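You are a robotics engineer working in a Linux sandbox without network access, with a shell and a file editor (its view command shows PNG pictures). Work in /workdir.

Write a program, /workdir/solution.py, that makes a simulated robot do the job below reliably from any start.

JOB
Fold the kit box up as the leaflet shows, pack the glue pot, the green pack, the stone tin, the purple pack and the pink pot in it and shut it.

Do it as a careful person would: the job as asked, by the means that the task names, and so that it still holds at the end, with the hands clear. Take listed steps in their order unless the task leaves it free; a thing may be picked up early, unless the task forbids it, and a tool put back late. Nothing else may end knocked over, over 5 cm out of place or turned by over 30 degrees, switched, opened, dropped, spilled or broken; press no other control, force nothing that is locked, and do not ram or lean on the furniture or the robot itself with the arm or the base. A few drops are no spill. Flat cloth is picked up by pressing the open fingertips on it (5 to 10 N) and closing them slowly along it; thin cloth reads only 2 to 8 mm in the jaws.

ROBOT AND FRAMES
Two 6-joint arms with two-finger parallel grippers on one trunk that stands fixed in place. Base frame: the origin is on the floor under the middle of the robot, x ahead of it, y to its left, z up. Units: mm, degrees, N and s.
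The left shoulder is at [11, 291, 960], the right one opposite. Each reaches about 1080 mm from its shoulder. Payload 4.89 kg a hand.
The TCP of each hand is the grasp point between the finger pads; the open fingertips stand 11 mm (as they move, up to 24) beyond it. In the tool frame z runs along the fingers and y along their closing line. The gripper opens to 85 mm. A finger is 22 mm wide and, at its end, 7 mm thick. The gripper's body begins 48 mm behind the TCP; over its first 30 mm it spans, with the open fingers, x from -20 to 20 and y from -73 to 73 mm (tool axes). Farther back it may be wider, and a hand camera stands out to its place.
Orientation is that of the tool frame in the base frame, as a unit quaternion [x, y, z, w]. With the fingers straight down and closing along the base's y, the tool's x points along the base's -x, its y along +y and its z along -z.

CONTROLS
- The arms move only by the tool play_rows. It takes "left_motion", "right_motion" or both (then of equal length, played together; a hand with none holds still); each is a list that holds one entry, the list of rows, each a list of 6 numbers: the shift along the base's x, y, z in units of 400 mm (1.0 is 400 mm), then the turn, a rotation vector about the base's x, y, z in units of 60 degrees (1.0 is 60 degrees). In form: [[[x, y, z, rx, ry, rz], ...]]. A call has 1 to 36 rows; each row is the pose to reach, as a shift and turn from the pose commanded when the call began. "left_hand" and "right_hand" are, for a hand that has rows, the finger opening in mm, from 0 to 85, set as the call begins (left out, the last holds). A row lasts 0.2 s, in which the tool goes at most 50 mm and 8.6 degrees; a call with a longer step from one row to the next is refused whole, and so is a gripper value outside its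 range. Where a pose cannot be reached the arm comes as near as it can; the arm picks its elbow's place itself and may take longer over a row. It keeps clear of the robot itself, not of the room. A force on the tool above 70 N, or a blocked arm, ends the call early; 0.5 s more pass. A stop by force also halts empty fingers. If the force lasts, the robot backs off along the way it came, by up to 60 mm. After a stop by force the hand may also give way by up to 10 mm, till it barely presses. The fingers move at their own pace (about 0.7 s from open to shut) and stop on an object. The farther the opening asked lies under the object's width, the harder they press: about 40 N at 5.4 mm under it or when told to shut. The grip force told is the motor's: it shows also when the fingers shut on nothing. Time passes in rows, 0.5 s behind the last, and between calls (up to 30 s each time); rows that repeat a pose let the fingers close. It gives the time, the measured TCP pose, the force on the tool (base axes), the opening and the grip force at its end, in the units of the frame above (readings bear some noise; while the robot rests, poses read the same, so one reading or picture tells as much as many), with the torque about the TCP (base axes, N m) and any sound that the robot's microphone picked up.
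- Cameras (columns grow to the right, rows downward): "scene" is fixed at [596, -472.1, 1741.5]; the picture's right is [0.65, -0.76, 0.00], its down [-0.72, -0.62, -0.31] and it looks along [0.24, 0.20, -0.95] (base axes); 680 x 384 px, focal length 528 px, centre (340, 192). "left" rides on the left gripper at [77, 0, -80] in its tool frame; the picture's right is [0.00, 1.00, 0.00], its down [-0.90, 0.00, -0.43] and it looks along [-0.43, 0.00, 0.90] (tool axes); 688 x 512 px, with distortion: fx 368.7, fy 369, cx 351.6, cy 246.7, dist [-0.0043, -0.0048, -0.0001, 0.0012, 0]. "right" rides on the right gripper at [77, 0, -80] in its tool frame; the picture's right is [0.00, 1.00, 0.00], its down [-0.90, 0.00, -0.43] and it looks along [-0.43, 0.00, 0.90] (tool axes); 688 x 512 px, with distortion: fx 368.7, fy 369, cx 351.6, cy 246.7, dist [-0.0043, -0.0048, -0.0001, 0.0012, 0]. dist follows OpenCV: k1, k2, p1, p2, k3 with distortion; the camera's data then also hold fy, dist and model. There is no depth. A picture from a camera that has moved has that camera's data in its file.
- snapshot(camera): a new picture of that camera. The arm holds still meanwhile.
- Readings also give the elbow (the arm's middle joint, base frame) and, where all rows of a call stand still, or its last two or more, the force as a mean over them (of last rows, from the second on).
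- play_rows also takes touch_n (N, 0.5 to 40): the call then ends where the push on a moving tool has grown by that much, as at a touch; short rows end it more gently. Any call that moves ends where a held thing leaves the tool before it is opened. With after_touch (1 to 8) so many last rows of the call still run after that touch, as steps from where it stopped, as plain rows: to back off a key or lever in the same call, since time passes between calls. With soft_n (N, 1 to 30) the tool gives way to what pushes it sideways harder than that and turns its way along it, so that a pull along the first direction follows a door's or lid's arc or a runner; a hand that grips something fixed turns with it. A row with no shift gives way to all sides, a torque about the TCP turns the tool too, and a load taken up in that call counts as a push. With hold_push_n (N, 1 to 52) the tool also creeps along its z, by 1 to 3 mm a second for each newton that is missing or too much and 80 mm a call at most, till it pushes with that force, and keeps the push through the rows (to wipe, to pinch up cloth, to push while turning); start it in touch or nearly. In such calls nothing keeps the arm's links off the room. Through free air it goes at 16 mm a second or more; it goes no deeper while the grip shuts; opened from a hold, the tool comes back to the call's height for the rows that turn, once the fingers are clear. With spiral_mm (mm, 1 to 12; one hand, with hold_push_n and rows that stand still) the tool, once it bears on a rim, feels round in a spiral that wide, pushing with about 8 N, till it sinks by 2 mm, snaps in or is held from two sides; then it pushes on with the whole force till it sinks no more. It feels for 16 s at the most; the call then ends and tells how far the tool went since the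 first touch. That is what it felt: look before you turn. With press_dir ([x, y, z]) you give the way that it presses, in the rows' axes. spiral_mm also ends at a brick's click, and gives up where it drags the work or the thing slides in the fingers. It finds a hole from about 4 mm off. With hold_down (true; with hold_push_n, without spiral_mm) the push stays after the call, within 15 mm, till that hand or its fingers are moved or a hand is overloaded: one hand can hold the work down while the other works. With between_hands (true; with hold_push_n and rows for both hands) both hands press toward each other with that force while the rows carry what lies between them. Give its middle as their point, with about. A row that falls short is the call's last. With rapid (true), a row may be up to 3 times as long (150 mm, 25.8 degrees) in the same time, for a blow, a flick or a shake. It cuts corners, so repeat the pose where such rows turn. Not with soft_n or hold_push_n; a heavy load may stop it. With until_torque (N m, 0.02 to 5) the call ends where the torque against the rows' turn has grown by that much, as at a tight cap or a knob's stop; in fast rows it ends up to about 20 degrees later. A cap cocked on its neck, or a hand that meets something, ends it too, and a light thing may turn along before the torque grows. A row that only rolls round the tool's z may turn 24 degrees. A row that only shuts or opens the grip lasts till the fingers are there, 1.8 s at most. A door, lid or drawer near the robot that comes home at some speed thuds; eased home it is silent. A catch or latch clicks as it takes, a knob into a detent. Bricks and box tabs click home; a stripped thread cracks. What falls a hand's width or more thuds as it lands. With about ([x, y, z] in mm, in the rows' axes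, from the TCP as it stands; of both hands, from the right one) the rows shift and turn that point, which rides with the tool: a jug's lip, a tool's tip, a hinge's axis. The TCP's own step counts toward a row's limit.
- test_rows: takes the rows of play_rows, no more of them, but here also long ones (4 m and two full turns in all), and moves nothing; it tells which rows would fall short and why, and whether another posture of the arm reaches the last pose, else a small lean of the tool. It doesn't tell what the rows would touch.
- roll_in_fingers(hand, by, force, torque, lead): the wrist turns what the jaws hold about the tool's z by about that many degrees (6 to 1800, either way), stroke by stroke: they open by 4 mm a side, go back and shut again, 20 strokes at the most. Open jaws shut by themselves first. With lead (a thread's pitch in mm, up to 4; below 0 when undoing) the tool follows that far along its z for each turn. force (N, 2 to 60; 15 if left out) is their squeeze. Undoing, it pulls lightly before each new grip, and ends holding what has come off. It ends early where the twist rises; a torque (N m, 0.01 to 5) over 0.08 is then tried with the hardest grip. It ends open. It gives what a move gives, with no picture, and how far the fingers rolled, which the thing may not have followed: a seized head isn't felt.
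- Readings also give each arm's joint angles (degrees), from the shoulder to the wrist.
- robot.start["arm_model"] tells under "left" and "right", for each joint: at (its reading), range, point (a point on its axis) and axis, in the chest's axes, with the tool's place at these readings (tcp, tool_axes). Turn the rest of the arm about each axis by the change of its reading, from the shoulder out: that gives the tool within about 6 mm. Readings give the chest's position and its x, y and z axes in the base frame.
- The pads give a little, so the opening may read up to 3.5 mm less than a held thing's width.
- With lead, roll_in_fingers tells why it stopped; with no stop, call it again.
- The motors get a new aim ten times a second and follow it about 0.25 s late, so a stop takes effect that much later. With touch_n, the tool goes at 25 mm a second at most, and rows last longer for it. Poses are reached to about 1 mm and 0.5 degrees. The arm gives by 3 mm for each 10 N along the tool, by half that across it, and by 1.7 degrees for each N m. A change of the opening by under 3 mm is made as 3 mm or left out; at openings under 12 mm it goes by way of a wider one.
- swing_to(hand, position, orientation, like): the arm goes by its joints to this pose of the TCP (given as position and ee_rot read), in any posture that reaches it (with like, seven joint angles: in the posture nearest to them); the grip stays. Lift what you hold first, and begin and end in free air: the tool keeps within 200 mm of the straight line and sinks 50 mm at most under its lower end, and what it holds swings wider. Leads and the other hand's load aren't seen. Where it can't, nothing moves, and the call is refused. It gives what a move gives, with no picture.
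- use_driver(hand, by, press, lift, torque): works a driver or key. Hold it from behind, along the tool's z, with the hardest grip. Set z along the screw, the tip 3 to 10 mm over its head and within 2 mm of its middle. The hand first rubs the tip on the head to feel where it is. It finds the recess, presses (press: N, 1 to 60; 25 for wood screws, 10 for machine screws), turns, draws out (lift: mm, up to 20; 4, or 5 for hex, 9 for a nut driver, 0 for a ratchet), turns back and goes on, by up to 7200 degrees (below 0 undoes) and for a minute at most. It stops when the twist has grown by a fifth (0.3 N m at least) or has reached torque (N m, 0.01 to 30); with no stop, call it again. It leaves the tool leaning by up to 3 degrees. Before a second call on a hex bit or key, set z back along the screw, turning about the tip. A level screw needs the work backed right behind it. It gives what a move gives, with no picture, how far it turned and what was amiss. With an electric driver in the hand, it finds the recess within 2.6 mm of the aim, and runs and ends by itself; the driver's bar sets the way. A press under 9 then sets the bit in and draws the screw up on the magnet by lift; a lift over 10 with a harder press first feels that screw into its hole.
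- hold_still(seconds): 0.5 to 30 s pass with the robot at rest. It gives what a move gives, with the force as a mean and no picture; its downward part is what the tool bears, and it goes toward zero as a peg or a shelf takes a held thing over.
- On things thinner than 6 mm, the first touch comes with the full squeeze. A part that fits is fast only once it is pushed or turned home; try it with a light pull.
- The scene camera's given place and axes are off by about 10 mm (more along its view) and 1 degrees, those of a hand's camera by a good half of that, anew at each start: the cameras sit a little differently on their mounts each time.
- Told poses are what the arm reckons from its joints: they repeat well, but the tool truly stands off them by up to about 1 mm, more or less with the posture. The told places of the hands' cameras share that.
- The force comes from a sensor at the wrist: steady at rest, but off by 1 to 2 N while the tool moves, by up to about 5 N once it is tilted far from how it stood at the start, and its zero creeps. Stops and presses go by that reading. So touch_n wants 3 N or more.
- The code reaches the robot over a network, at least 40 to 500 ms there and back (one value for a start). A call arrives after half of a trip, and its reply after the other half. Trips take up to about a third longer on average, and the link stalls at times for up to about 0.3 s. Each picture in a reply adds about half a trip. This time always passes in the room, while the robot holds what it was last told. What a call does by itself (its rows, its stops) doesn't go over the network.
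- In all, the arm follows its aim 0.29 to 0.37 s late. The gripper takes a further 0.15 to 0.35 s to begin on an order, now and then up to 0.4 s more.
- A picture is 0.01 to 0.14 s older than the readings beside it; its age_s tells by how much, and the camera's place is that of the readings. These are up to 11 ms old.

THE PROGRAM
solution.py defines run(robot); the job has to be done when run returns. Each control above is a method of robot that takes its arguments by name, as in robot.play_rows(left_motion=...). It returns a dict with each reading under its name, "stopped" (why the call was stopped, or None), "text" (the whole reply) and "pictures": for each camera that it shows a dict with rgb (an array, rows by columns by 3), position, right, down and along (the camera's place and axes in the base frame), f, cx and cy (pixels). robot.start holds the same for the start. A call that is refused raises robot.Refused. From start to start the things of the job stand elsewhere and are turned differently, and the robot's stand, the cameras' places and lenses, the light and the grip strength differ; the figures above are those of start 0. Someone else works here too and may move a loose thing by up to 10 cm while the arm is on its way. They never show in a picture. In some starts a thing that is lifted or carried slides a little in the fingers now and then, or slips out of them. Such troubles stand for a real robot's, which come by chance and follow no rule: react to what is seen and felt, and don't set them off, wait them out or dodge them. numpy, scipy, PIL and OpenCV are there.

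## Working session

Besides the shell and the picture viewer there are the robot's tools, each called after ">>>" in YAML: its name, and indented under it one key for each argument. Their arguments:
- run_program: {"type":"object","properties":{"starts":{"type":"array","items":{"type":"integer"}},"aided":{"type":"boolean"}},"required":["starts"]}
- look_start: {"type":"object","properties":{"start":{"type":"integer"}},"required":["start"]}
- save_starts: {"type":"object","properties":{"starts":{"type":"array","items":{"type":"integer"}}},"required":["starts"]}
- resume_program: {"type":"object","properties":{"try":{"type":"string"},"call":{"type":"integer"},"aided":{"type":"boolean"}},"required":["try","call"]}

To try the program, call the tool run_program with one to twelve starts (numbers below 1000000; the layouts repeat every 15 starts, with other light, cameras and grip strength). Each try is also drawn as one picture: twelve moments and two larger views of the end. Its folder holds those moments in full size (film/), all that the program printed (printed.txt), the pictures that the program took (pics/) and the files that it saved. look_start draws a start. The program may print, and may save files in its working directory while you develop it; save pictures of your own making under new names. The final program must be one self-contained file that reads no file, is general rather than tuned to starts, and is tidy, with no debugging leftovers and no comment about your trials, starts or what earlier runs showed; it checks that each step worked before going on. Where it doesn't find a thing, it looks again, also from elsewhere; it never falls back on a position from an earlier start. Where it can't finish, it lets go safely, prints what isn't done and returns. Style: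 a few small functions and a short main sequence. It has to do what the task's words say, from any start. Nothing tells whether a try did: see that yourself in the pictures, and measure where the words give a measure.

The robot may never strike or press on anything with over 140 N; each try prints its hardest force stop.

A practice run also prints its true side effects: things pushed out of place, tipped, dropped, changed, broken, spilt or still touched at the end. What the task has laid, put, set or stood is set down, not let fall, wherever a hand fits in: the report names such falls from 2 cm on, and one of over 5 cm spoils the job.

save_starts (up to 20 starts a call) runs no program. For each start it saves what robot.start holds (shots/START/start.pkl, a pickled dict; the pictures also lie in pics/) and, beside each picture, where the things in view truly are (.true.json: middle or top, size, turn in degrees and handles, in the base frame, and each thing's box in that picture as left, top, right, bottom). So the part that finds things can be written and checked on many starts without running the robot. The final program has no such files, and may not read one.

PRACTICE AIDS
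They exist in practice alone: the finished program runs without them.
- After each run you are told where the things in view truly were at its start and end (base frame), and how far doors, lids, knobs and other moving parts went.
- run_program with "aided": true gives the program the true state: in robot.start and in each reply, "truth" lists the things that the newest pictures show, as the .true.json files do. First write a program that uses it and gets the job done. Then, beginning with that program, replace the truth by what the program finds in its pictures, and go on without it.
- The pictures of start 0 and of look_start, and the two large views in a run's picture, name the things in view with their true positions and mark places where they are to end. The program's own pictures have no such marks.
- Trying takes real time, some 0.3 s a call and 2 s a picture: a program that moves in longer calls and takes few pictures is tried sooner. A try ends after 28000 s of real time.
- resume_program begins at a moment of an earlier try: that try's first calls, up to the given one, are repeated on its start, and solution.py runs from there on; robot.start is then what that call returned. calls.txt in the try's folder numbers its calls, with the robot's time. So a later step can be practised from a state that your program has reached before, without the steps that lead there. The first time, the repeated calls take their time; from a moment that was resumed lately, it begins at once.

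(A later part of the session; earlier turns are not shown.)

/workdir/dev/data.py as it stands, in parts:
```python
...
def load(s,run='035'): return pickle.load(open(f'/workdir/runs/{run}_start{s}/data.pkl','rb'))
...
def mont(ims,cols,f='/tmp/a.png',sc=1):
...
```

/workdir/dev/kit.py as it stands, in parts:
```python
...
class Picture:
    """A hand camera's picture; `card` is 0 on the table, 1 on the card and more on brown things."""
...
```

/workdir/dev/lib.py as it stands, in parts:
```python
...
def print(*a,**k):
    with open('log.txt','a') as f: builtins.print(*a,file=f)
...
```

```bash
cd /workdir; cat dev/devrun.py dev/spy.py dev/dry.py; cat dev/lg.sh
```

```text
"""dev harness: logs vision against truth"""
import kit, numpy as np, traceback, pickle
from spy import *
def tbox(T):
    if 'kit box' not in T: return None
    b=T['kit box']; c=np.array(b['centre'][:2]); P=[(0,0)];Q=[c]
    for n,l in (('front wall',(0,80.5)),('back wall',(0,-80)),('left side',(86,0)),('right side',(-86,0)),('lid',(0,-133)),('lid flap',(0,-285)),('inner wall',(0,139.3))):
        t=T.get('kit box '+n)
        if t and abs(t['pivot'][2]-741)<2: P.append(l);Q.append(t['pivot'][:2])
    P=np.array(P)@[1,1j]; Q=np.array(Q)@[1,1j]
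    yaw=np.degrees(np.angle(np.sum((Q-Q.mean())*np.conj(P-P.mean())))) if len(P)>1 else b['yaw']%360-180
    o=Q.mean()-P.mean()*np.exp(1j*np.radians(yaw)); return np.array([o.real,o.imag,yaw])
def install(r):
    kit.print=lambda *a: (log('##',*a),print(*a))[0]
    fb=kit.find_box
    def find_box(picture,near,edges):
        b=fb(picture,near,edges); t=tbox(r.now)
        if b: e=np.r_[b.origin[:2],b.yaw]; log('BOX',len(edges),f1(e),'err',f1(e-t) if t is not None else None,'share %.2f'%kit.fit_box([picture],b,edges)[1])
        else: log('BOX none')
        return b
    kit.find_box=find_box
    fi=kit.Eye.find_item
    def find_item(s,item):
        g=fi(s,item); t=r.truth.get(item.name)
        log('ITEM',item.name,'%.2f'%g.score,f1(g.place),g.yaw,'err',t and (f1(g.place[:2]-t['centre'][:2]),(g.yaw-t['yaw']+90)%180-90,t['centre'][2],t['tilt'])); return g
    kit.Eye.find_item=find_item
    ib=kit.Eye.is_bare
    def is_bare(s,*p,**k):
        v=ib(s,*p,**k); log('BARE',p,v,r.state()); return v
    kit.Eye.is_bare=is_bare
    pl=kit.Packer.plan
    def plan(s,item,*g):
        v=pl(s,item,*g); log('PLAN',item.name,v,[f1(x) for x in g]); return v
    kit.Packer.plan=plan
    sv=kit.Eye.survey
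    def survey(s):
        sv(s); log('SURVEY',f1(s.tray),f1(s.mount),f1(s.box.origin),s.box.yaw); pickle.dump((s.tray,s.mount,s.table),open('cal.pkl','wb'))
    kit.Eye.survey=survey
def run(robot,body=None):
    r=Spy(robot); install(r)
    try: (body or kit.run)(r)
    except Exception: log('ERR',traceback.format_exc())
    log('END',r.last['time'])
"""dev wrapper: logs calls, clearances and truth"""
import numpy as np, builtins, json, pickle
from kin import *
SH={'right side':'RS','left side':'LS','right front ear':'RF','left front ear':'LF','right back ear':'RB','left back ear':'LB','front wall':'FW','wall top':'WT','inner wall':'IW','back wall':'BW','lid':'LID','lid flap':'FL','right lid wing':'RW','left lid wing':'LW'}
def log(*a):
    with open('log.txt','a') as f: builtins.print(*a,file=f)
def f1(v): return '['+' '.join(f'{x:.1f}' for x in v)+']'
class Spy:
    def __init__(s,robot,check=True):
        s.r=robot; s.start=robot.start; s.Refused=robot.Refused; s.last=robot.start; s.truth={}; s.now={}; s.n=0; s.K=load(7); s.check=check; s.shown=''
        s.upd(robot.start)
    def upd(s,r):
        s.now={t['name']:t for t in r.get('truth') or []}; s.truth.update(s.now)
    def ang(s,k): return s.truth['kit box '+{v:k for k,v in SH.items()}[k]]['now']
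    def state(s):
        b=s.now.get('kit box')
        return ' '.join(f"{v}={s.now['kit box '+k]['now']:.0f}" for k,v in SH.items() if 'kit box '+k in s.now and abs(s.now['kit box '+k]['now'])>1.5)+(f" @{b['centre'][0]:.0f},{b['centre'][1]:.0f},{b['centre'][2]:.0f},{b['yaw']%360-180:.0f},t{b['tilt']}" if b else '')
    def clear(s,kw):
        l=s.last; out=[]; n=max(len(kw.get(h+'_motion',[[]])[0]) for h in ('left','right'))
        q={h:np.array(l[h+'_joint angles'])[IDX] for h in s.K}; m=[999,999,999]
        for i in sorted(set(list(range(2,n,3))+[n-1])):
            S={}
            for h in s.K:
                if h+'_motion' in kw:
                    row=np.array(kw[h+'_motion'][0][i]); p=np.array(l[h+'_position'])+row[:3]*400; R=Rot.from_rotvec(row[3:]*60,degrees=True)*Rot.from_quat(l[h+'_ee_rot'])
                    q[h],e=s.K[h].ik(p,R.as_matrix(),q[h],25)
                    if e>2: out.append(f'IK!{h}{e:.0f}')
                S[h]=arm_spheres(s.K[h],q[h],kw.get(h+'_hand',l[h+'_finger_gap']))
            a,b=np.vstack(S['left']),np.vstack(S['right'])
            m[0]=min(m[0],gapd(a,b)); m[1]=min(m[1],(b[:,1]-b[:,3]).min()+590)
        if m[0]<25: out.append(f'ARMS{m[0]:.0f}')
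        if m[1]<25: out.append(f'WALL{m[1]:.0f}')
        return ' '.join(sorted(set(out)))
    def __getattr__(s,name):
        def call(**kw):
            c=s.clear(kw) if name=='play_rows' and s.check else ''
            r=getattr(s.r,name)(**kw); s.upd(r); s.n+=1
            if 'time' in r:
                s.last=r
                odd=[f'{k}: {v}'[:140] for k,v in r.items() if not k.startswith('stopped') and not any(k.endswith(e) for e in ('position','ee_rot','force','torque','gap','angles','elbow','axes','text','time','truth','pictures',' of','pressing with'))]
                hs=[h for h in ('left','right') if h+'_motion' in kw] or ['left','right']
                st=s.state(); 
                log(f"{s.n} {r['time']:.0f}s",*[f"{h[0].upper()}{f1(r[h+'_position'])} F{f1(r[h+'_force'])} g{r[h+'_finger_gap']:.0f}/{r[h+'_finger_force']:.0f}" for h in hs],(r['stopped'] or '')[:60],*odd,c,'|',st if st!=s.shown else ''); s.shown=st
            return r
        return call
import kit, numpy as np, pickle, sys
from kit import *
import spy, kin, os, traceback
V=os.environ.get('V')
from t3 import layout
class Refused(Exception): pass
class Fake:
    Refused=Refused
    def __init__(s,n):
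        s.start=pickle.load(open(f'/workdir/shots/{n}/start.pkl','rb')); s.st={k:v for k,v in s.start.items() if k not in('pictures','truth','arm_model')}; s.st['stopped']=None
        s.K=kin.load(n); s.q={h:np.array(s.st[h+'_joint angles'])[kin.IDX] for h in HANDS}; s.tag=''; s.wall=-590; s.worst={}; s.force=0
    def note(s,k,v):
        if V and v<(20 if k=='arms' else 5): print('  ',s.tag,k,round(v),np.round(s.st['left_position']),np.round(s.st['right_position']),Rot.from_quat(s.st['right_ee_rot']).apply([[0,0,1],[1,0,0]]).round(2).tolist(),[f.name for f in traceback.extract_stack()[-7:-3]])
        key=(s.tag,k); s.worst[key]=min(s.worst.get(key,999),v)
    def hold_still(s,seconds): s.st['time']+=seconds; return dict(s.st)
    def play_rows(s,**kw):
        hs=[h for h in HANDS if h+'_motion' in kw]; n=len(kw[hs[0]+'_motion'][0]); assert 1<=n<=36,n
        P={h:(np.array(s.st[h+'_position']),Rot.from_quat(s.st[h+'_ee_rot'])) for h in HANDS}
        for h in hs:
            r=np.vstack([np.zeros(6),kw[h+'_motion'][0]]); assert np.linalg.norm(np.diff(r[:,:3],axis=0),axis=1).max()*400<=50
            R=Rot.from_rotvec(r[:,3:]*60,degrees=True); assert np.degrees((R[1:]*R[:-1].inv()).magnitude()).max()<=8.6
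            if h+'_hand' in kw: g=kw[h+'_hand']; assert 0<=g<=85; s.st[h+'_finger_gap']=g+4*(g>20 and g<50); s.st[h+'_finger_force']=0
        for i in range(n):
            for h in hs:
                row=np.array(kw[h+'_motion'][0][i]); p=P[h][0]+row[:3]*400; R=Rot.from_rotvec(row[3:]*60,degrees=True)*P[h][1]
                s.st[h+'_position'],s.st[h+'_ee_rot']=p,R.as_quat()
                if i%2==0 or i==n-1:
                    s.q[h],e=s.K[h].ik(p,R.as_matrix(),s.q[h],25)
                    if e>1: s.note('IK'+h,-e)
            if i%4==0 or i==n-1:
                S={h:kin.arm_spheres(s.K[h],s.q[h],s.st[h+'_finger_gap']) for h in HANDS}; a,b=np.vstack(S['left']),np.vstack(S['right'])
                s.note('arms',kin.gapd(a[::2],b[::2])); s.note('wall',(b[:,1]-b[:,3]).min()-s.wall)
                if s.lid:
                    l=s.lid.local(b[:,:3]); d=np.maximum(np.maximum(abs(l[:,0])-86,abs(l[:,1]+187)-65),l[:,2]-np.minimum(164,(-l[:,1]-80)*.73+58))-b[:,3]; s.note('lid',d.min())
        if 'hold_push_n' in kw: s.st[hs[0]+'_position']=s.st[hs[0]+'_position']+np.array(kw['press_dir'])*kw['hold_push_n']/1.5
        s.st['time']+=n*.2+.8
        for h in HANDS: s.st[h+'_force']=[0,0,20.]
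        return dict(s.st)
    def snapshot(s,camera): return {'pictures':{'right':None}}
def dry(n,fold=True):
    r=Fake(n); r.lid=None; T=layout(n); dy=T['brown tray']['centre'][1]-153; r.wall=-590+dy
    kit.Picture=lambda *a:None; kit.print=lambda *a:print('   ',*a) if not a[0].startswith('Done') else None
    kit.find_box=lambda p,near,e:near; Packer.check_hold=lambda *a:None
    def survey(s):
        s.shoot((730,40),0,10,400); s.tray=np.array([727,151+dy,740.]); m=s.tray+FOLD_PLACE+(55,0,0)
        for y,h,l,d in ((10, 0, 25, 300), (-70, 50, 5, 380), (-40, -60, 15, 400), (-10, 0, -10, 430)): s.shoot(m+(0,y,0),h,l,d)
        b=T['kit box']; s.box=Frame(*b['centre'][:2],740,b['yaw']%360-180)
        for it in ITEMS: s.seen[it]=Sighting(1,np.array([*T[it.name]['centre'][:2],741.]),(T[it.name]['yaw']+90)%180-90)
    Eye.survey=survey
    def bare(s,*p,lean=None): s.shoot(s.box.point(p).mean(0),lean=lean); return True
    Eye.is_bare=bare
    def fi(s,it): s.shoot(s.seen[it].place); return s.seen[it]
    Eye.find_item=fi
    Arms.force=lambda s,h: np.array([0,0,20.])
    if V and not hasattr(Packer,'pl'):
        Packer.pl=Packer.plan; Packer.plan=lambda s,it,*g:(lambda v:(print(it.name,s.eye.seen[it].place,v,g),v)[1])(s.pl(it,*g))
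    j=Job(r); ach=j.achieve
    def achieve(task,*a): r.tag=task; ach(task,*a)
    j.achieve=achieve
    try:
        j.prepare()
        if fold: j.fold_tub(); j.fold_lid()
        else: r.tag='slide'; j.settle(LID,FOLD_PLACE); j.settle(LID,PACK_PLACE)
        r.lid=j.eye.box; j.packer.box_stands=True
        for it in ITEMS: j.pack(it)
        r.lid=None
        if fold: j.shut()
    except Stuck as e: print('STUCK',j.task,e)
    print(n,round(r.st['time']),[(k,round(v)) for k,v in r.worst.items() if v<(20 if k[1]=='arms' else 8)],flush=True)
if __name__=='__main__':
    for a in sys.argv[1:]: dry(int(a.rstrip('f')),a.endswith('f'))
#!/bin/bash
# short log of a run
cat /workdir/runs/$1*/log.txt | cut -c1-220 | grep -v -E "^(look|left_|right_|chest|time)" | grep -v -E "g[0-9]+ +\| $" | sed 's/,741,\([-0-9]*\),t0/,\1/; s/RS=90 //; s/LS=90 //; s/RF=90 //; s/LF=90 //;s/FW=90 //'
```

```bash
cd /workdir; grep -n "BOX\|##\|SURVEY" runs/036_start44/log.txt | head -40; echo; grep -n "BOX\|##\|SURVEY" runs/036_start40/log.txt | head -60
```

```text
7:SURVEY [730.0 150.0 742.6] [-4.9 4.5 -8.9 -0.2 -0.2 -0.1] [752.0 -212.6 742.6] -33.58895612155533
9:BOX 136 [752.1 -212.8 -33.6] err [1.9 -0.5 -0.1] share 0.51
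19:BOX 136 [752.1 -216.3 -31.9] err [2.8 -0.3 -0.3] share 0.50
29:BOX 136 [751.4 -217.9 -31.1] err [2.6 -0.9 -0.3] share 0.52
39:BOX 136 [750.5 -217.6 -30.3] err [1.9 0.2 0.2] share 0.51
49:BOX 136 [752.7 -219.5 -30.5] err [3.7 -1.2 -0.7] share 0.51
68:## Done: move the glue pot to a better place
82:BOX 136 [751.7 -219.3 -30.3] err [2.7 -1.0 -0.6] share 0.55
92:BOX 136 [751.7 -219.6 -29.9] err [3.0 -0.5 -0.4] share 0.53
102:BOX 136 [751.2 -219.6 -29.5] err [2.5 -0.6 -0.2] share 0.55
112:BOX 136 [751.7 -220.0 -29.5] err [2.8 -0.7 -0.4] share 0.52
122:BOX 136 [752.5 -220.8 -29.4] err [3.0 -1.3 -0.4] share 0.54
145:## Done: raise the far side
147:BOX 136 [752.0 -219.7 -29.5] err [2.2 -0.6 -0.2] share 0.54
157:BOX 136 [753.3 -220.0 -29.3] err [3.3 -0.5 -0.5] share 0.53
167:BOX 136 [753.5 -220.3 -29.0] err [2.9 -0.3 -0.4] share 0.54
177:BOX 136 [753.8 -221.4 -28.8] err [2.7 -1.2 -0.5] share 0.54
187:BOX 136 [754.3 -221.7 -28.5] err [3.4 -0.8 -0.5] share 0.54
190:## Trouble in the step 'raise the near side': left hand out of reach, approached as far as the arm can
193:## Not done: raise the near side (left hand out of reach, approached as far as the arm can), and all that follows it.
196:## The hands could not be drawn back: left hand out of reach, approached as far as the arm can

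7:SURVEY [728.0 150.0 740.5] [0.4 -0.7 0.6 -0.4 -0.1 -0.1] [776.2 -262.2 740.5] 21.972730713197723
25:## Done: move the stone tin to a better place
27:BOX 136 [776.6 -262.2 22.0] err [-0.5 0.6 -0.0] share 0.99
37:BOX 136 [702.0 -221.9 9.2] err [0.0 0.3 -0.3] share 0.99
47:BOX 136 [697.8 -215.5 6.9] err [-0.4 0.6 0.1] share 0.87
57:BOX 136 [697.4 -214.6 6.5] err [-0.6 0.6 0.1] share 0.85
67:BOX 136 [697.1 -214.1 6.1] err [-0.1 0.4 -0.1] share 0.85
85:## Done: move the glue pot to a better place
108:## Done: move the purple pack to a better place
126:## Done: move the pink pot to a better place
128:BOX 136 [697.2 -214.0 6.2] err [-0.1 0.4 -0.0] share 0.85
138:BOX 136 [696.8 -213.4 5.9] err [-0.3 0.7 0.0] share 0.83
148:BOX 136 [696.7 -213.3 5.7] err [-0.1 0.8 -0.1] share 0.82
158:BOX 136 [696.3 -213.1 5.7] err [0.2 0.8 -0.2] share 0.82
168:BOX 136 [696.0 -213.0 5.6] err [-0.0 0.4 -0.0] share 0.82
189:## Done: raise the far side
191:BOX 136 [696.3 -212.6 5.3] err [0.1 0.6 -0.1] share 0.81
201:BOX 136 [695.2 -212.3 5.2] err [-0.1 0.7 -0.2] share 0.81
211:BOX 136 [694.9 -212.4 5.0] err [-0.2 0.5 -0.0] share 0.82
221:BOX 136 [694.2 -212.0 4.9] err [0.2 0.9 -0.1] share 0.80
231:BOX 136 [693.7 -212.2 4.8] err [-0.2 0.4 0.0] share 0.80
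252:## Done: raise the near side
254:BOX 136 [696.2 -211.4 5.4] err [-0.0 0.4 -0.0] share 0.82
264:BOX 136 [695.3 -211.3 5.4] err [-0.6 0.4 0.1] share 0.82
274:BOX 136 [695.1 -211.2 5.2] err [-0.2 0.9 -0.3] share 0.81
284:BOX 136 [695.1 -211.0 5.2] err [-0.2 0.9 -0.0] share 0.79
294:BOX 136 [694.8 -211.4 5.2] err [-0.2 0.5 0.0] share 0.82
319:## Done: fold the back ears in
321:BOX 136 [695.3 -210.5 5.2] err [-0.3 0.7 -0.1] share 0.81
331:BOX 136 [694.9 -210.7 5.3] err [-0.7 0.6 -0.1] share 0.82
341:BOX 136 [694.7 -210.8 5.1] err [-0.3 0.6 -0.1] share 0.81
351:BOX 136 [694.7 -211.0 5.0] err [-0.4 0.5 0.2] share 0.81
361:BOX 136 [694.2 -211.0 4.9] err [0.0 0.7 -0.1] share 0.80
386:## Done: fold the front ears in
388:BOX 136 [694.0 -211.8 5.0] err [0.0 0.5 -0.2] share 0.79
398:BOX 136 [694.0 -211.6 4.9] err [-0.2 0.9 -0.1] share 0.80
408:BOX 136 [693.3 -211.8 4.9] err [0.1 0.7 -0.1] share 0.79
418:BOX 136 [693.1 -211.5 4.7] err [-0.0 0.9 -0.0] share 0.79
428:BOX 136 [692.7 -211.7 4.7] err [-0.3 0.6 0.1] share 0.80
451:## Done: crease the inner wall
453:BOX 136 [692.8 -212.9 4.8] err [-0.3 0.7 0.0] share 0.78
463:BOX 136 [693.0 -212.4 4.4] err [0.0 0.8 -0.0] share 0.79
473:BOX 136 [692.9 -212.1 4.3] err [-0.1 0.7 -0.1] share 0.79
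483:BOX 136 [692.9 -212.1 4.2] err [-0.2 0.7 -0.0] share 0.79
493:BOX 136 [692.3 -211.9 4.2] err [-0.6 0.8 -0.0] share 0.78
516:## Done: raise the front wall
518:BOX 136 [693.1 -212.8 4.3] err [0.1 0.9 -0.1] share 0.79
528:BOX 136 [692.7 -212.2 3.9] err [-0.2 0.9 -0.1] share 0.78
538:BOX 136 [692.4 -211.9 3.8] err [0.2 0.7 -0.2] share 0.77
548:BOX 136 [691.8 -211.9 3.7] err [-0.5 0.6 -0.0] share 0.77
558:BOX 136 [692.2 -211.7 3.6] err [0.3 0.4 -0.1] share 0.78
583:## Done: lock the front wall
585:BOX none
587:BOX none
589:BOX none
590:## Not done: lock the front wall (the box is not to be seen), and all that follows it.
```

```bash
cd /workdir; sed -n 1,30p runs/036_start44/log.txt | cut -c1-230; echo; sed -n 26,48p runs/036_start40/log.txt | cut -c1-230; echo; sed -n 558,592p runs/036_start40/log.txt | cut -c1-300
```

```text
1 2s L[559.8 290.4 960.4] F[0.2 -0.6 0.1] g85/0   |  @750,-212,741,-33,t0
2 6s R[657.5 40.1 1040.2] F[0.4 0.1 -0.5] g85/0   | 
4 10s R[666.1 -197.0 933.0] F[-0.1 1.1 -0.9] g85/0   | 
6 13s R[725.8 -306.8 1026.0] F[0.9 0.4 0.0] g85/0   | 
8 17s R[701.7 -162.0 1032.8] F[0.5 -1.2 -0.4] g85/0   | 
10 21s R[783.6 -216.7 1076.1] F[0.3 0.2 0.8] g85/0   | 
SURVEY [730.0 150.0 742.6] [-4.9 4.5 -8.9 -0.2 -0.2 -0.1] [752.0 -212.6 742.6] -33.58895612155533
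12 27s R[724.7 -337.3 1025.6] F[1.0 0.5 1.2] g85/0   | 
BOX 136 [752.1 -212.8 -33.6] err [1.9 -0.5 -0.1] share 0.51
14 30s R[730.0 -361.3 973.1] F[0.8 0.6 0.7] g85/0   | 
15 33s R[683.2 -316.2 842.6] F[0.4 0.1 0.9] g0/28   | 
16 34s R[683.5 -316.7 782.9] F[0.3 0.4 1.5] g0/28   | 
17 40s L[760.6 -184.8 842.6] F[-0.3 0.8 -1.0] g0/30   | 
18 42s L[760.3 -184.7 785.4] F[-0.8 0.3 -0.5] g0/31   | 
19 51s L[696.9 -180.6 785.6] F[-0.6 0.0 -1.2] g0/30 R[699.9 -335.9 782.6] F[0.6 -0.2 -0.3] g0/28   |  @749,-216,741,-32,t0
20 55s L[559.6 289.8 962.5] F[0.5 -0.6 -0.1] g0/30   | 
21 57s R[699.8 -336.2 942.7] F[0.5 -0.3 -0.2] g0/28   | 
22 58s R[756.3 -361.1 1025.7] F[0.7 -0.4 0.8] g85/0   | 
BOX 136 [752.1 -216.3 -31.9] err [2.8 -0.3 -0.3] share 0.50
24 62s R[730.6 -361.1 972.5] F[0.7 0.5 0.5] g85/0   | 
25 64s R[686.0 -321.9 842.5] F[-0.2 0.3 0.8] g0/20   | 
26 66s R[686.6 -322.2 782.9] F[0.2 -0.4 1.0] g0/20   | 
27 71s L[760.0 -188.1 843.1] F[-0.3 0.3 -0.9] g0/31   | 
28 72s L[759.9 -188.2 785.7] F[-0.1 0.7 -0.9] g0/30   | 
29 81s L[697.5 -179.8 785.7] F[-0.2 0.3 -1.2] g0/30 R[699.8 -336.3 782.8] F[1.0 -0.4 0.0] g0/20   |  @749,-217,741,-31,t0
30 85s L[559.7 290.0 962.7] F[0.4 -0.2 -0.1] g0/30   | 
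31 87s R[699.7 -336.2 942.9] F[0.5 0.4 0.0] g0/20   | 
32 89s R[755.8 -361.4 1026.1] F[0.7 -0.1 1.3] g85/0   | 
BOX 136 [751.4 -217.9 -31.1] err [2.6 -0.9 -0.3] share 0.52
34 92s R[730.0 -360.9 972.3] F[0.9 -0.3 0.7] g85/0   | 

31 63s R[853.0 -361.1 1028.6] F[0.7 -0.2 -0.2] g85/0   | 
BOX 136 [776.6 -262.2 22.0] err [-0.5 0.6 -0.0] share 0.99
33 66s R[728.0 -361.1 970.8] F[1.0 -0.2 -0.7] g85/0   | 
34 69s R[823.1 -377.5 840.2] F[0.9 -0.6 -0.8] g0/34   | 
35 70s R[823.7 -377.7 781.0] F[1.1 -0.5 -0.3] g0/34   | 
36 76s L[765.3 -232.9 840.5] F[0.2 1.3 -0.6] g0/24   | 
37 77s L[765.9 -233.2 783.1] F[0.1 0.6 -0.8] g0/25   | 
38 85s L[694.6 -180.4 783.2] F[0.5 0.2 -1.0] g0/24 R[698.0 -335.7 781.2] F[-0.4 -0.8 -1.4] g0/34   |  @702,-222,741,10,t0
39 89s L[559.8 290.3 960.6] F[0.5 -0.2 0.3] g0/25   | 
40 91s R[698.5 -335.9 941.0] F[0.5 -1.0 -2.4] g0/34   | 
41 92s R[754.1 -361.0 1024.0] F[0.2 -0.5 -1.4] g85/0   | 
BOX 136 [702.0 -221.9 9.2] err [0.0 0.3 -0.3] share 0.99
43 94s R[728.4 -360.9 971.1] F[1.1 -0.7 -1.6] g85/0   | 
44 97s R[722.1 -345.1 840.2] F[1.4 -0.6 -0.6] g0/35   | 
45 98s R[722.0 -345.0 781.1] F[0.5 -0.1 -0.5] g0/35   | 
46 102s L[695.7 -191.9 840.7] F[0.3 0.7 -0.6] g0/24   | 
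47 104s L[696.2 -191.2 783.6] F[0.2 0.3 -0.8] g0/25   | 
48 111s L[695.1 -180.8 783.0] F[0.6 0.5 -1.3] g0/25 R[697.9 -335.9 780.9] F[1.0 -0.8 -1.8] g0/35   |  @698,-216,741,7,t0
49 116s L[560.0 290.4 960.6] F[0.2 -0.1 -0.6] g0/25   | 
50 117s R[698.6 -335.9 940.6] F[1.7 -0.6 -2.1] g0/34   | 
51 119s R[754.3 -360.6 1024.1] F[0.0 -0.2 -1.1] g85/0   | 
BOX 136 [697.8 -215.5 6.9] err [-0.4 0.6 0.1] share 0.87
53 121s R[728.5 -361.0 970.6] F[0.8 -0.1 -1.3] g85/0   | 

BOX 136 [692.2 -211.7 3.6] err [0.3 0.4 -0.1] share 0.78
544 1437s R[728.3 -360.7 970.6] F[0.9 -1.1 -1.5] g85/0   | RS=84 LS=84 RB=84 LB=83 @692,-212,741,4,t0
545 1442s R[694.6 -256.3 839.5] F[-0.5 -0.5 -2.7] g0/32   | RS=84 LS=84 RF=83 LF=83 RB=84 LB=83 FW=47 IW=83 @692,-212,741,4,t0
546 1443s R[695.1 -256.1 782.9] F[-0.8 -0.1 -1.7] g0/33   | 
547 1445s R[695.0 -256.2 768.7] F[-1.8 -0.1 -0.3] g0/33   | 
548 1447s R[694.6 -256.5 767.8] F[-4.8 4.1 45.9] g0/34   | 
549 1452s L[648.4 -61.3 861.2] F[0.9 0.8 -1.7] g32/0   | RS=84 LS=84 RF=83 RB=84 LB=83 FW=47 IW=83 @692,-212,741,4,t0
550 1453s L[648.9 -61.2 836.0] F[1.1 0.4 -1.6] g32/0   | 
551 1460s L[654.8 -148.8 789.8] F[0.5 1.0 11.6] g32/5   | RS=85 RF=91 LF=91 RB=84 LB=83 FW=90 WT=23 IW=116 @692,-212,741,4,t0
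552 1463s L[654.0 -144.7 782.8] F[1.6 -0.4 4.4] g24/2   | RS=87 RF=90 LF=90 RB=84 LB=83 FW=90 WT=34 IW=120 @692,-212,741,4,t0
553 1466s L[653.2 -141.6 778.8] F[-1.5 -1.7 2.5] g18/3   | RS=87 RF=90 LF=90 RB=84 LB=83 FW=90 WT=39 IW=125 @692,-212,741,4,t0
554 1468s L[653.4 -136.9 776.5] F[-0.3 2.2 0.1] g8/14 stopped in row 7 (left hand): the held thing left the tool;   | RS=88 RF=90 LF=90 RB=84 LB=83 FW=90 WT=55 IW=124 @693,-212,741,4,t0
555 1470s L[653.4 -136.8 776.4] F[3.1 0.9 -0.6] g8/14   | RS=88 RF=90 LF=90 RB=84 LB=83 FW=90 WT=56 IW=123 @693,-212,741,4,t0
556 1472s R[698.8 -255.5 791.5] F[-0.6 0.0 -2.5] g0/33   | RS=88 RF=90 LF=90 RB=84 LB=83 FW=90 WT=57 IW=122 @692,-214,741,4,t0
557 1474s R[760.5 -129.8 832.6] F[-0.9 -1.3 -2.1] g0/33   | RS=88 LS=88 RF=90 LF=90 RB=84 LB=83 FW=90 WT=57 IW=122 @692,-214,741,4,t0
558 1476s R[760.2 -130.0 820.7] F[-0.7 -1.1 -1.2] g0/33   | 
559 1478s R[760.2 -130.5 817.9] F[1.6 0.4 33.6] g0/33   | RS=88 LS=88 RF=90 LF=90 RB=84 LB=83 FW=90 WT=66 IW=114 @692,-214,741,4,t0
560 1481s R[764.8 -128.4 845.0] F[-1.0 -0.9 -2.9] g0/33   | RS=88 LS=88 RF=90 LF=90 RB=84 LB=83 FW=90 WT=71 IW=110 @692,-214,741,4,t0
561 1482s R[769.2 -267.0 871.4] F[-1.1 -0.7 -2.0] g0/33   | RS=88 LS=88 RF=90 LF=90 LB=83 FW=90 WT=70 IW=110 @692,-214,741,4,t0
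562 1486s L[651.9 -137.9 776.5] F[0.5 0.0 0.1] g25/0   | RS=88 LS=88 RF=90 LF=90 RB=84 LB=83 FW=89 WT=50 IW=108 @691,-206,741,4,t0
563 1488s L[651.9 -137.7 846.6] F[0.3 -0.3 -1.6] g25/0   | RS=88 LS=88 RF=90 LF=90 LB=83 FW=88 WT=49 IW=106 @688,-201,792,4,t11
564 1491s L[559.1 288.9 960.0] F[0.6 -0.4 -0.4] g25/0   | RS=88 RF=86 @495,240,495,-175,t138
565 1493s R[769.2 -267.8 940.5] F[-0.2 -1.0 -3.1] g0/33  heard: thud  |  @453,243,1,37,t0
566 1496s R[742.5 -114.8 1024.0] F[-0.6 -0.8 -2.0] g85/0   | 
BARE ((0, 97, 0),) True  @453,243,1,37,t0
## Done: lock the front wall
568 1499s R[757.3 -361.4 1024.0] F[-1.2 0.0 -2.4] g85/0   | 
BOX none
570 1503s R[827.7 -361.2 1023.9] F[-0.6 -0.9 -1.9] g85/0   | 
BOX none
572 1507s R[697.2 -271.4 1024.3] F[-1.3 -0.8 -2.4] g85/0   | 
BOX none
## Not done: lock the front wall (the box is not to be seen), and all that follows it.
574 1510s L[559.2 288.8 960.0] F[0.2 -0.7 -0.7] g25/0   | 
END 1510.4
```

```bash
cd /workdir; grep -n "def slide" -A28 dev/main.py
```

```text
194:    def slide_box(self, hand, x, y):
195-        pose = self.box.pose([0, 0, 2], attitude(0), (0, 0, tip_depth(70)))
196-        self.reach(hand, pose, 70)
197-        self.arms.move(hand, (pose[0] - UP * 8, pose[1]), step=5, rest=1)
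198-        place, rot = self.arms.aim[hand]
199-        back = turn("z", -self.box.yaw)
200-        goal = np.array([x, y, self.box.origin[2]])
201-        self.arms.move(hand, (place + goal - self.box.origin, back * rot), step=6)
202-        self.arms.shift(hand, UP * 20, step=5, gap=85)
203-
204-    def on_flap(self, flap, rot, u, z):
205-        """The pose that has the finger's leading edge `u` outside the flap's hinge and `z` over the table."""
206-        hinge, out, _ = flap
207-        lead = (-HALF * np.sign(rot.apply([1, 0, 0]) @ out), 0, TIP)
208-        return self.box.pose(np.array([*hinge, 0]) + out * u + UP * z, rot, lead)
209-
210-    def pry(self, hand, flap, rot, angle=45):
211-        """Catch the edge of a flap that lies on the table and lift it by friction."""
212-        length, out = flap[2], self.box.rot.apply(flap[1])
213-        for squeeze in (15, 18, 21, 24):
214-            self.reach(hand, self.on_flap(flap, rot, length + 8, 0), height=50)
215-            self.arms.move(hand, self.on_flap(flap, rot, length + 8, -2), step=5)
216-            for radius in length - np.arange(2, 14, 2):
217-                self.arms.move(hand, self.on_flap(flap, rot, radius, -2), step=4, rest=1)
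218-                if self.arms.force(hand) @ out > 6:
219-                    break
220-            radius -= (squeeze - self.arms.force(hand) @ out) / 3
221-            arc = [(radius - a / 15) * unit(a) for a in (0, 3, 6, 10, 14, 19, 24, 30, 37, angle)]
222-            self.arms.move(hand, *[self.on_flap(flap, rot, u, z - 2) for u, z, _ in arc], rest=10)
```

```bash
cd /workdir; ls runs | tr '\n' ' '; grep -l "click" runs/*/log.txt; for r in $(grep -l "click" runs/*/log.txt); do echo == $r; grep -B12 -A6 "click" $r | cut -c1-250 | sed 's/RS=[0-9]* //; s/LS=[0-9]* //; s/RB=[0-9]* //; s/LB=[0-9]* //'; done | head -120
```

```text
002_start7 003_start7 004_start7 005_start7 006_start7 007_start7 008_start7 009_start7 010_start7 011_start7 012_start7 013_start7 014_start7 015_start7 016_start7 017_start7 018_start7 019_start7 020_start7 021_start7 022_start7 023_start7 024_start7 025_start7 026_start7 027_start7 028_start7 029_start7 030_start7 031_start7 032_start7 033_start7 034_start18 034_start19 034_start25 034_start29 035_start15 035_start17 035_start18 035_start19 035_start20 035_start23 035_start25 035_start29 036_start30 036_start31 036_start32 036_start33 036_start34 036_start35 036_start40 036_start44 runs/027_start7/log.txt
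runs/028_start7/log.txt
== runs/027_start7/log.txt
look [702.7 -209.5 1.7] RF=90 LF=90 FW=90 WT=56 IW=123 @703,-209,741,2,t0
2 304s L[700.5 -132.2 776.1] F[-1.5 -1.2 -0.2] g16   | RF=90 LF=90 FW=90 WT=49 IW=123 @703,-209,741,2,t0
3 305s L[665.5 -132.6 776.1] F[0.8 -2.8 0.7] g16   | RF=90 LF=90 FW=90 WT=48 IW=126 @703,-209,741,2,t0
4 307s L[665.5 -133.0 775.4] F[-0.2 -3.0 -1.2] g9   | RF=90 LF=90 FW=90 WT=55 IW=123 @703,-209,741,2,t0
look [702.7 -209.5 1.7] RF=90 LF=90 FW=90 WT=55 IW=123 @703,-209,741,2,t0
6 309s R[706.5 -250.9 791.8] F[1.5 1.7 0.0] g0   | RF=90 LF=90 FW=90 WT=55 IW=122 @703,-208,741,2,t0
7 312s R[768.7 -144.1 831.4] F[1.5 1.4 0.8] g0   | RF=90 LF=90 FW=90 WT=55 IW=122 @703,-208,741,2,t0
look [703.4 -208.3 1.9] RF=90 LF=90 FW=90 WT=55 IW=122 @703,-208,741,2,t0
9 313s R[764.3 -135.1 822.3] F[2.9 2.3 1.6] g0  ARMS23 | 
look [703.4 -208.3 1.9] RF=90 LF=90 FW=90 WT=55 IW=122 @703,-208,741,2,t0
11 315s R[765.4 -135.9 819.0] F[-0.9 -0.8 20.5] g0  ARMS25 | RF=90 LF=90 FW=90 WT=64 IW=114 @704,-208,743,2,t1
look [703.9 -208.2 2.0] RF=90 LF=90 FW=90 WT=64 IW=114 @704,-208,743,2,t1
13 316s R[766.4 -136.8 816.6] F[-2.7 -2.5 24.7] g0  heard: click, click  | RF=90 LF=90 FW=90 WT=84 IW=96 BW=-2 @704,-208,743,2,t1
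look [703.9 -208.2 2.0] RF=90 LF=90 FW=90 WT=84 IW=96 BW=-2 @704,-208,743,2,t1
15 317s R[766.6 -137.0 815.5] F[-1.5 -4.0 30.4] g0   | RF=90 LF=90 FW=90 WT=85 IW=95 BW=-2 @704,-208,744,2,t2
look [704.4 -208.2 2.0] RF=90 LF=90 FW=90 WT=85 IW=95 BW=-2 @705,-208,744,2,t2
17 318s R[767.4 -137.4 813.7] F[-2.1 -5.1 35.4] g0   | RF=90 LF=90 FW=90 WT=91 IW=90 BW=-2 @705,-208,745,3,t3
look [705.1 -207.7 3.0] RF=90 LF=90 FW=90 WT=91 IW=90 BW=-2 @705,-208,745,3,t3
19 319s R[767.8 -136.3 813.4] F[-1.6 -6.8 42.5] g0   | RF=90 LF=90 FW=90 WT=93 IW=88 BW=-2 @705,-208,747,3,t4
== runs/028_start7/log.txt
2 281s L[662.7 -57.4 861.0] F[-0.6 -0.3 0.8] g32   | RF=83 FW=50 IW=86 @703,-209,741,2,t0
3 281s L[662.1 -57.6 835.7] F[0.0 -0.4 1.3] g32   | 
4 289s L[667.0 -144.9 789.7] F[-0.2 2.1 13.7] g32   | RF=91 LF=91 FW=90 WT=23 IW=115 @703,-209,741,2,t0
5 292s L[665.1 -140.8 779.4] F[-0.6 -1.3 0.0] g25 stopped in row 7 (left hand): the held thing left the tool;   | RF=90 LF=90 FW=90 WT=32 IW=123 @703,-209,741,2,t0
6 292s L[665.5 -141.1 779.4] F[-2.1 0.9 0.6] g25   | RF=90 LF=90 FW=90 WT=32 IW=124 @703,-209,741,2,t0
7 295s L[665.0 -137.4 776.8] F[-2.0 1.8 0.4] g17   | RF=90 LF=90 FW=90 WT=42 IW=124 @703,-209,741,2,t0
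8 297s L[665.6 -134.0 776.2] F[-1.0 -1.6 -0.1] g13 stopped in row 7 (left hand): the held thing left the tool;   | RF=90 LF=90 FW=90 WT=51 IW=123 @703,-209,741,2,t0
9 298s L[665.2 -133.2 775.9] F[0.9 -0.3 0.5] g9   | RF=90 LF=90 FW=90 WT=54 IW=123 @703,-209,741,2,t0
look [702.7 -209.5 1.7] RF=90 LF=90 FW=90 WT=54 IW=123 @703,-209,741,2,t0
11 300s R[706.4 -250.7 791.4] F[1.5 2.0 0.0] g0   | RF=90 LF=90 FW=90 WT=56 IW=122 @703,-209,741,2,t0
12 302s R[774.0 -130.5 832.6] F[0.9 0.8 0.4] g0   | RF=90 LF=90 FW=90 WT=56 IW=122 @703,-210,741,2,t0
13 304s R[773.9 -130.4 820.4] F[1.0 1.2 0.1] g0   | RF=90 LF=90 FW=90 WT=56 IW=122 @703,-209,741,2,t0
14 305s R[774.1 -131.8 817.1] F[1.2 1.2 3.5] g0 stopped in row 5 (left hand): the held thing left the tool;  heard: click, click  | RF=90 LF=90 FW=90 WT=85 IW=96 @703,-210,741,2,t0
look [702.7 -209.9 2.0] RF=90 LF=90 FW=90 WT=85 IW=96 @703,-210,741,2,t0
16 307s R[780.9 -129.4 859.0] F[0.6 1.7 0.4] g0   | 
17 309s R[778.2 -266.8 871.3] F[0.5 1.2 -0.2] g0   | RF=90 LF=90 FW=90 WT=85 IW=96 @703,-210,741,2,t0
18 312s L[664.1 -132.6 776.5] F[-0.3 0.0 -0.2] g25   | RF=90 LF=90 FW=90 WT=83 IW=96 @703,-209,741,2,t0
19 314s L[664.6 -132.7 846.3] F[-0.6 0.1 -1.0] g25   | 
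look [702.8 -209.3 1.9] RF=90 LF=90 FW=90 WT=83 IW=96 @703,-209,741,2,t0
```

```bash
cd /workdir; ls runs/036_start44/pics | head -20; cat dev/mont.py; cat dev/data.py
```

```text
000_left.json
000_left.png
000_right.json
000_right.png
000_scene.json
000_scene.png
004_right.json
004_right.png
006_right.json
006_right.png
009_right.json
009_right.png
011_right.json
011_right.png
014_right.json
014_right.png
017_right.json
017_right.png
031_right.json
031_right.png
import sys,cv2,glob,numpy as np
# usage: mont.py run pattern first last cols scale
run,pat=sys.argv[1:3]; a,b,cols=map(int,sys.argv[3:6]); sc=float(sys.argv[6]) if len(sys.argv)>6 else 1
d=glob.glob(f'/workdir/runs/{run}*')[0]
f=sorted(x for p in pat.split(',') for x in glob.glob(f'{d}/pics/*{p}.png'))
f=f[a:b] if b else f[a:]
ims=[]
for x in f:
    im=cv2.imread(x)
    if 'scene' not in x: im=im[::-1,::-1]
    o=np.zeros((512 if pat!='scene' else 384,688,3),np.uint8); o[:im.shape[0],:im.shape[1]]=im
    o=cv2.resize(o,None,fx=sc,fy=sc,interpolation=cv2.INTER_CUBIC if sc>1 else cv2.INTER_AREA)
    cv2.putText(o,x.split('/')[-1][:-4],(5,18),0,.6,(0,255,255),2); ims.append(o)
while len(ims)%cols: ims.append(ims[0]*0)
cv2.imwrite(sys.argv[7] if len(sys.argv)>7 else '/tmp/a.png',np.vstack([np.hstack(ims[i:i+cols]) for i in range(0,len(ims),cols)]))
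import pickle, glob, numpy as np, cv2
def load(s,run='035'): return pickle.load(open(f'/workdir/runs/{run}_start{s}/data.pkl','rb'))
STARTS=(15,17,18,19,20,23,25,29)
def mont(ims,cols,f='/tmp/a.png',sc=1):
    h=max(i.shape[0] for i in ims); w=max(i.shape[1] for i in ims); o=[]
    for i in ims:
        if i.ndim==2: i=np.dstack([i]*3)
        a=np.zeros((h,w,3),np.uint8); a[:i.shape[0],:i.shape[1]]=np.clip(i,0,255); o.append(a)
    while len(o)%cols: o.append(o[0]*0)
    m=np.vstack([np.hstack(o[i:i+cols]) for i in range(0,len(o),cols)])
    if sc!=1: m=cv2.resize(m,None,fx=sc,fy=sc,interpolation=cv2.INTER_AREA if sc<1 else cv2.INTER_CUBIC)
    cv2.imwrite(f,m[:,:,::-1])
```

```bash
cd /workdir/dev; cat > pics.py <<'E'
import json, glob, cv2, numpy as np, kit
def pic(path):
    d=json.load(open(path[:-4]+'.json')); d={k:(np.array(v) if isinstance(v,list) else v) for k,v in d.items()}
    d['rgb']=cv2.imread(path)[:,:,::-1].copy(); return d
def pics(run): return sorted(glob.glob(f'/workdir/runs/{run}/pics/*_right.png'))
E
python3 - <<'E'
import sys; sys.path.insert(0,'/workdir/dev')
from pics import *; from data import mont
f=pics('036_start44')[1:7]
print(open(f[0][:-4]+'.json').read())
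ims=[]
for x in f[1:5]:
    d=pic(x); p=kit.Picture(d,np.zeros(6)); ims+= [d['rgb'], np.nan_to_num(p.card)*80+60]
mont(ims,4,sc=0.7)
E
for s in 30 31 32 33 34 35 40 44; do grep SURVEY ../runs/036_start$s/log.txt; grep -m2 BOX ../runs/036_start$s/log.txt; done
```

```text
{"position": [567.8, 40.8, 1105.2], "right": [0.0042, 1.0, -0.0012], "down": [0.8123, -0.0027, 0.5831], "along": [0.5831, -0.0034, -0.8123], "f": 368.7, "cx": 351.6, "cy": 246.7, "fy": 369.0, "dist": [-0.0043, -0.0048, -0.0001, 0.0012, 0], "model": "radial", "age_s": 0.108}
SURVEY [728.0 152.0 739.6] [-3.7 -2.1 2.1 -0.3 -0.1 -0.2] [730.6 -221.7 739.6] 13.317935155997223
BOX 136 [730.0 -221.7 13.4] err [-1.0 0.7 0.2] share 0.99
BOX 136 [701.4 -212.6 8.0] err [-1.8 0.8 0.3] share 0.97
SURVEY [728.0 150.0 740.6] [4.9 7.9 2.0 0.5 -0.1 -0.1] [785.2 -156.3 740.6] -7.886996557539258
BOX 136 [785.9 -156.0 -7.8] err [1.0 0.4 -0.1] share 0.99
BOX 136 [717.0 -207.2 -6.0] err [1.9 0.8 -0.2] share 0.74
SURVEY [726.0 100.0 739.8] [-1.4 -4.8 -1.1 -0.0 -0.1 -0.9] [738.5 -256.3 739.8] 12.001051623808541
BOX 136 [738.1 -256.4 12.1] err [-1.3 -0.2 0.0] share 0.99
BOX 136 [698.8 -263.0 4.7] err [-1.4 -0.5 0.0] share 0.83
SURVEY [728.0 152.0 740.4] [-4.7 0.4 9.9 0.1 -0.1 0.3] [737.5 -181.9 740.4] -26.906640177024723
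BOX 136 [738.1 -181.8 -27.1] err [1.8 0.7 -0.1] share 0.54
BOX 136 [720.4 -204.3 -14.1] err [1.4 1.3 0.0] share 0.64
SURVEY [728.0 150.0 740.5] [-3.9 2.1 2.7 -0.1 -0.1 -0.2] [795.0 -148.7 740.5] 1.028010361801639
BOX 136 [795.2 -149.1 1.0] err [-0.7 -0.5 0.2] share 0.97
BOX 136 [712.0 -207.6 -1.7] err [-0.7 -0.3 0.1] share 0.77
SURVEY [728.0 152.0 741.6] [2.7 -3.3 5.2 -0.0 -0.5 -0.5] [772.9 -243.1 741.6] -5.266241575535648
BOX 136 [773.3 -243.5 -5.3] err [1.0 0.5 -0.0] share 0.97
BOX 136 [711.9 -213.4 -3.7] err [0.2 0.6 0.0] share 0.71
SURVEY [728.0 150.0 740.5] [0.4 -0.7 0.6 -0.4 -0.1 -0.1] [776.2 -262.2 740.5] 21.972730713197723
BOX 136 [776.6 -262.2 22.0] err [-0.5 0.6 -0.0] share 0.99
BOX 136 [702.0 -221.9 9.2] err [0.0 0.3 -0.3] share 0.99
SURVEY [730.0 150.0 742.6] [-4.9 4.5 -8.9 -0.2 -0.2 -0.1] [752.0 -212.6 742.6] -33.58895612155533
BOX 136 [752.1 -212.8 -33.6] err [1.9 -0.5 -0.1] share 0.51
BOX 136 [752.1 -216.3 -31.9] err [2.8 -0.3 -0.3] share 0.50
```

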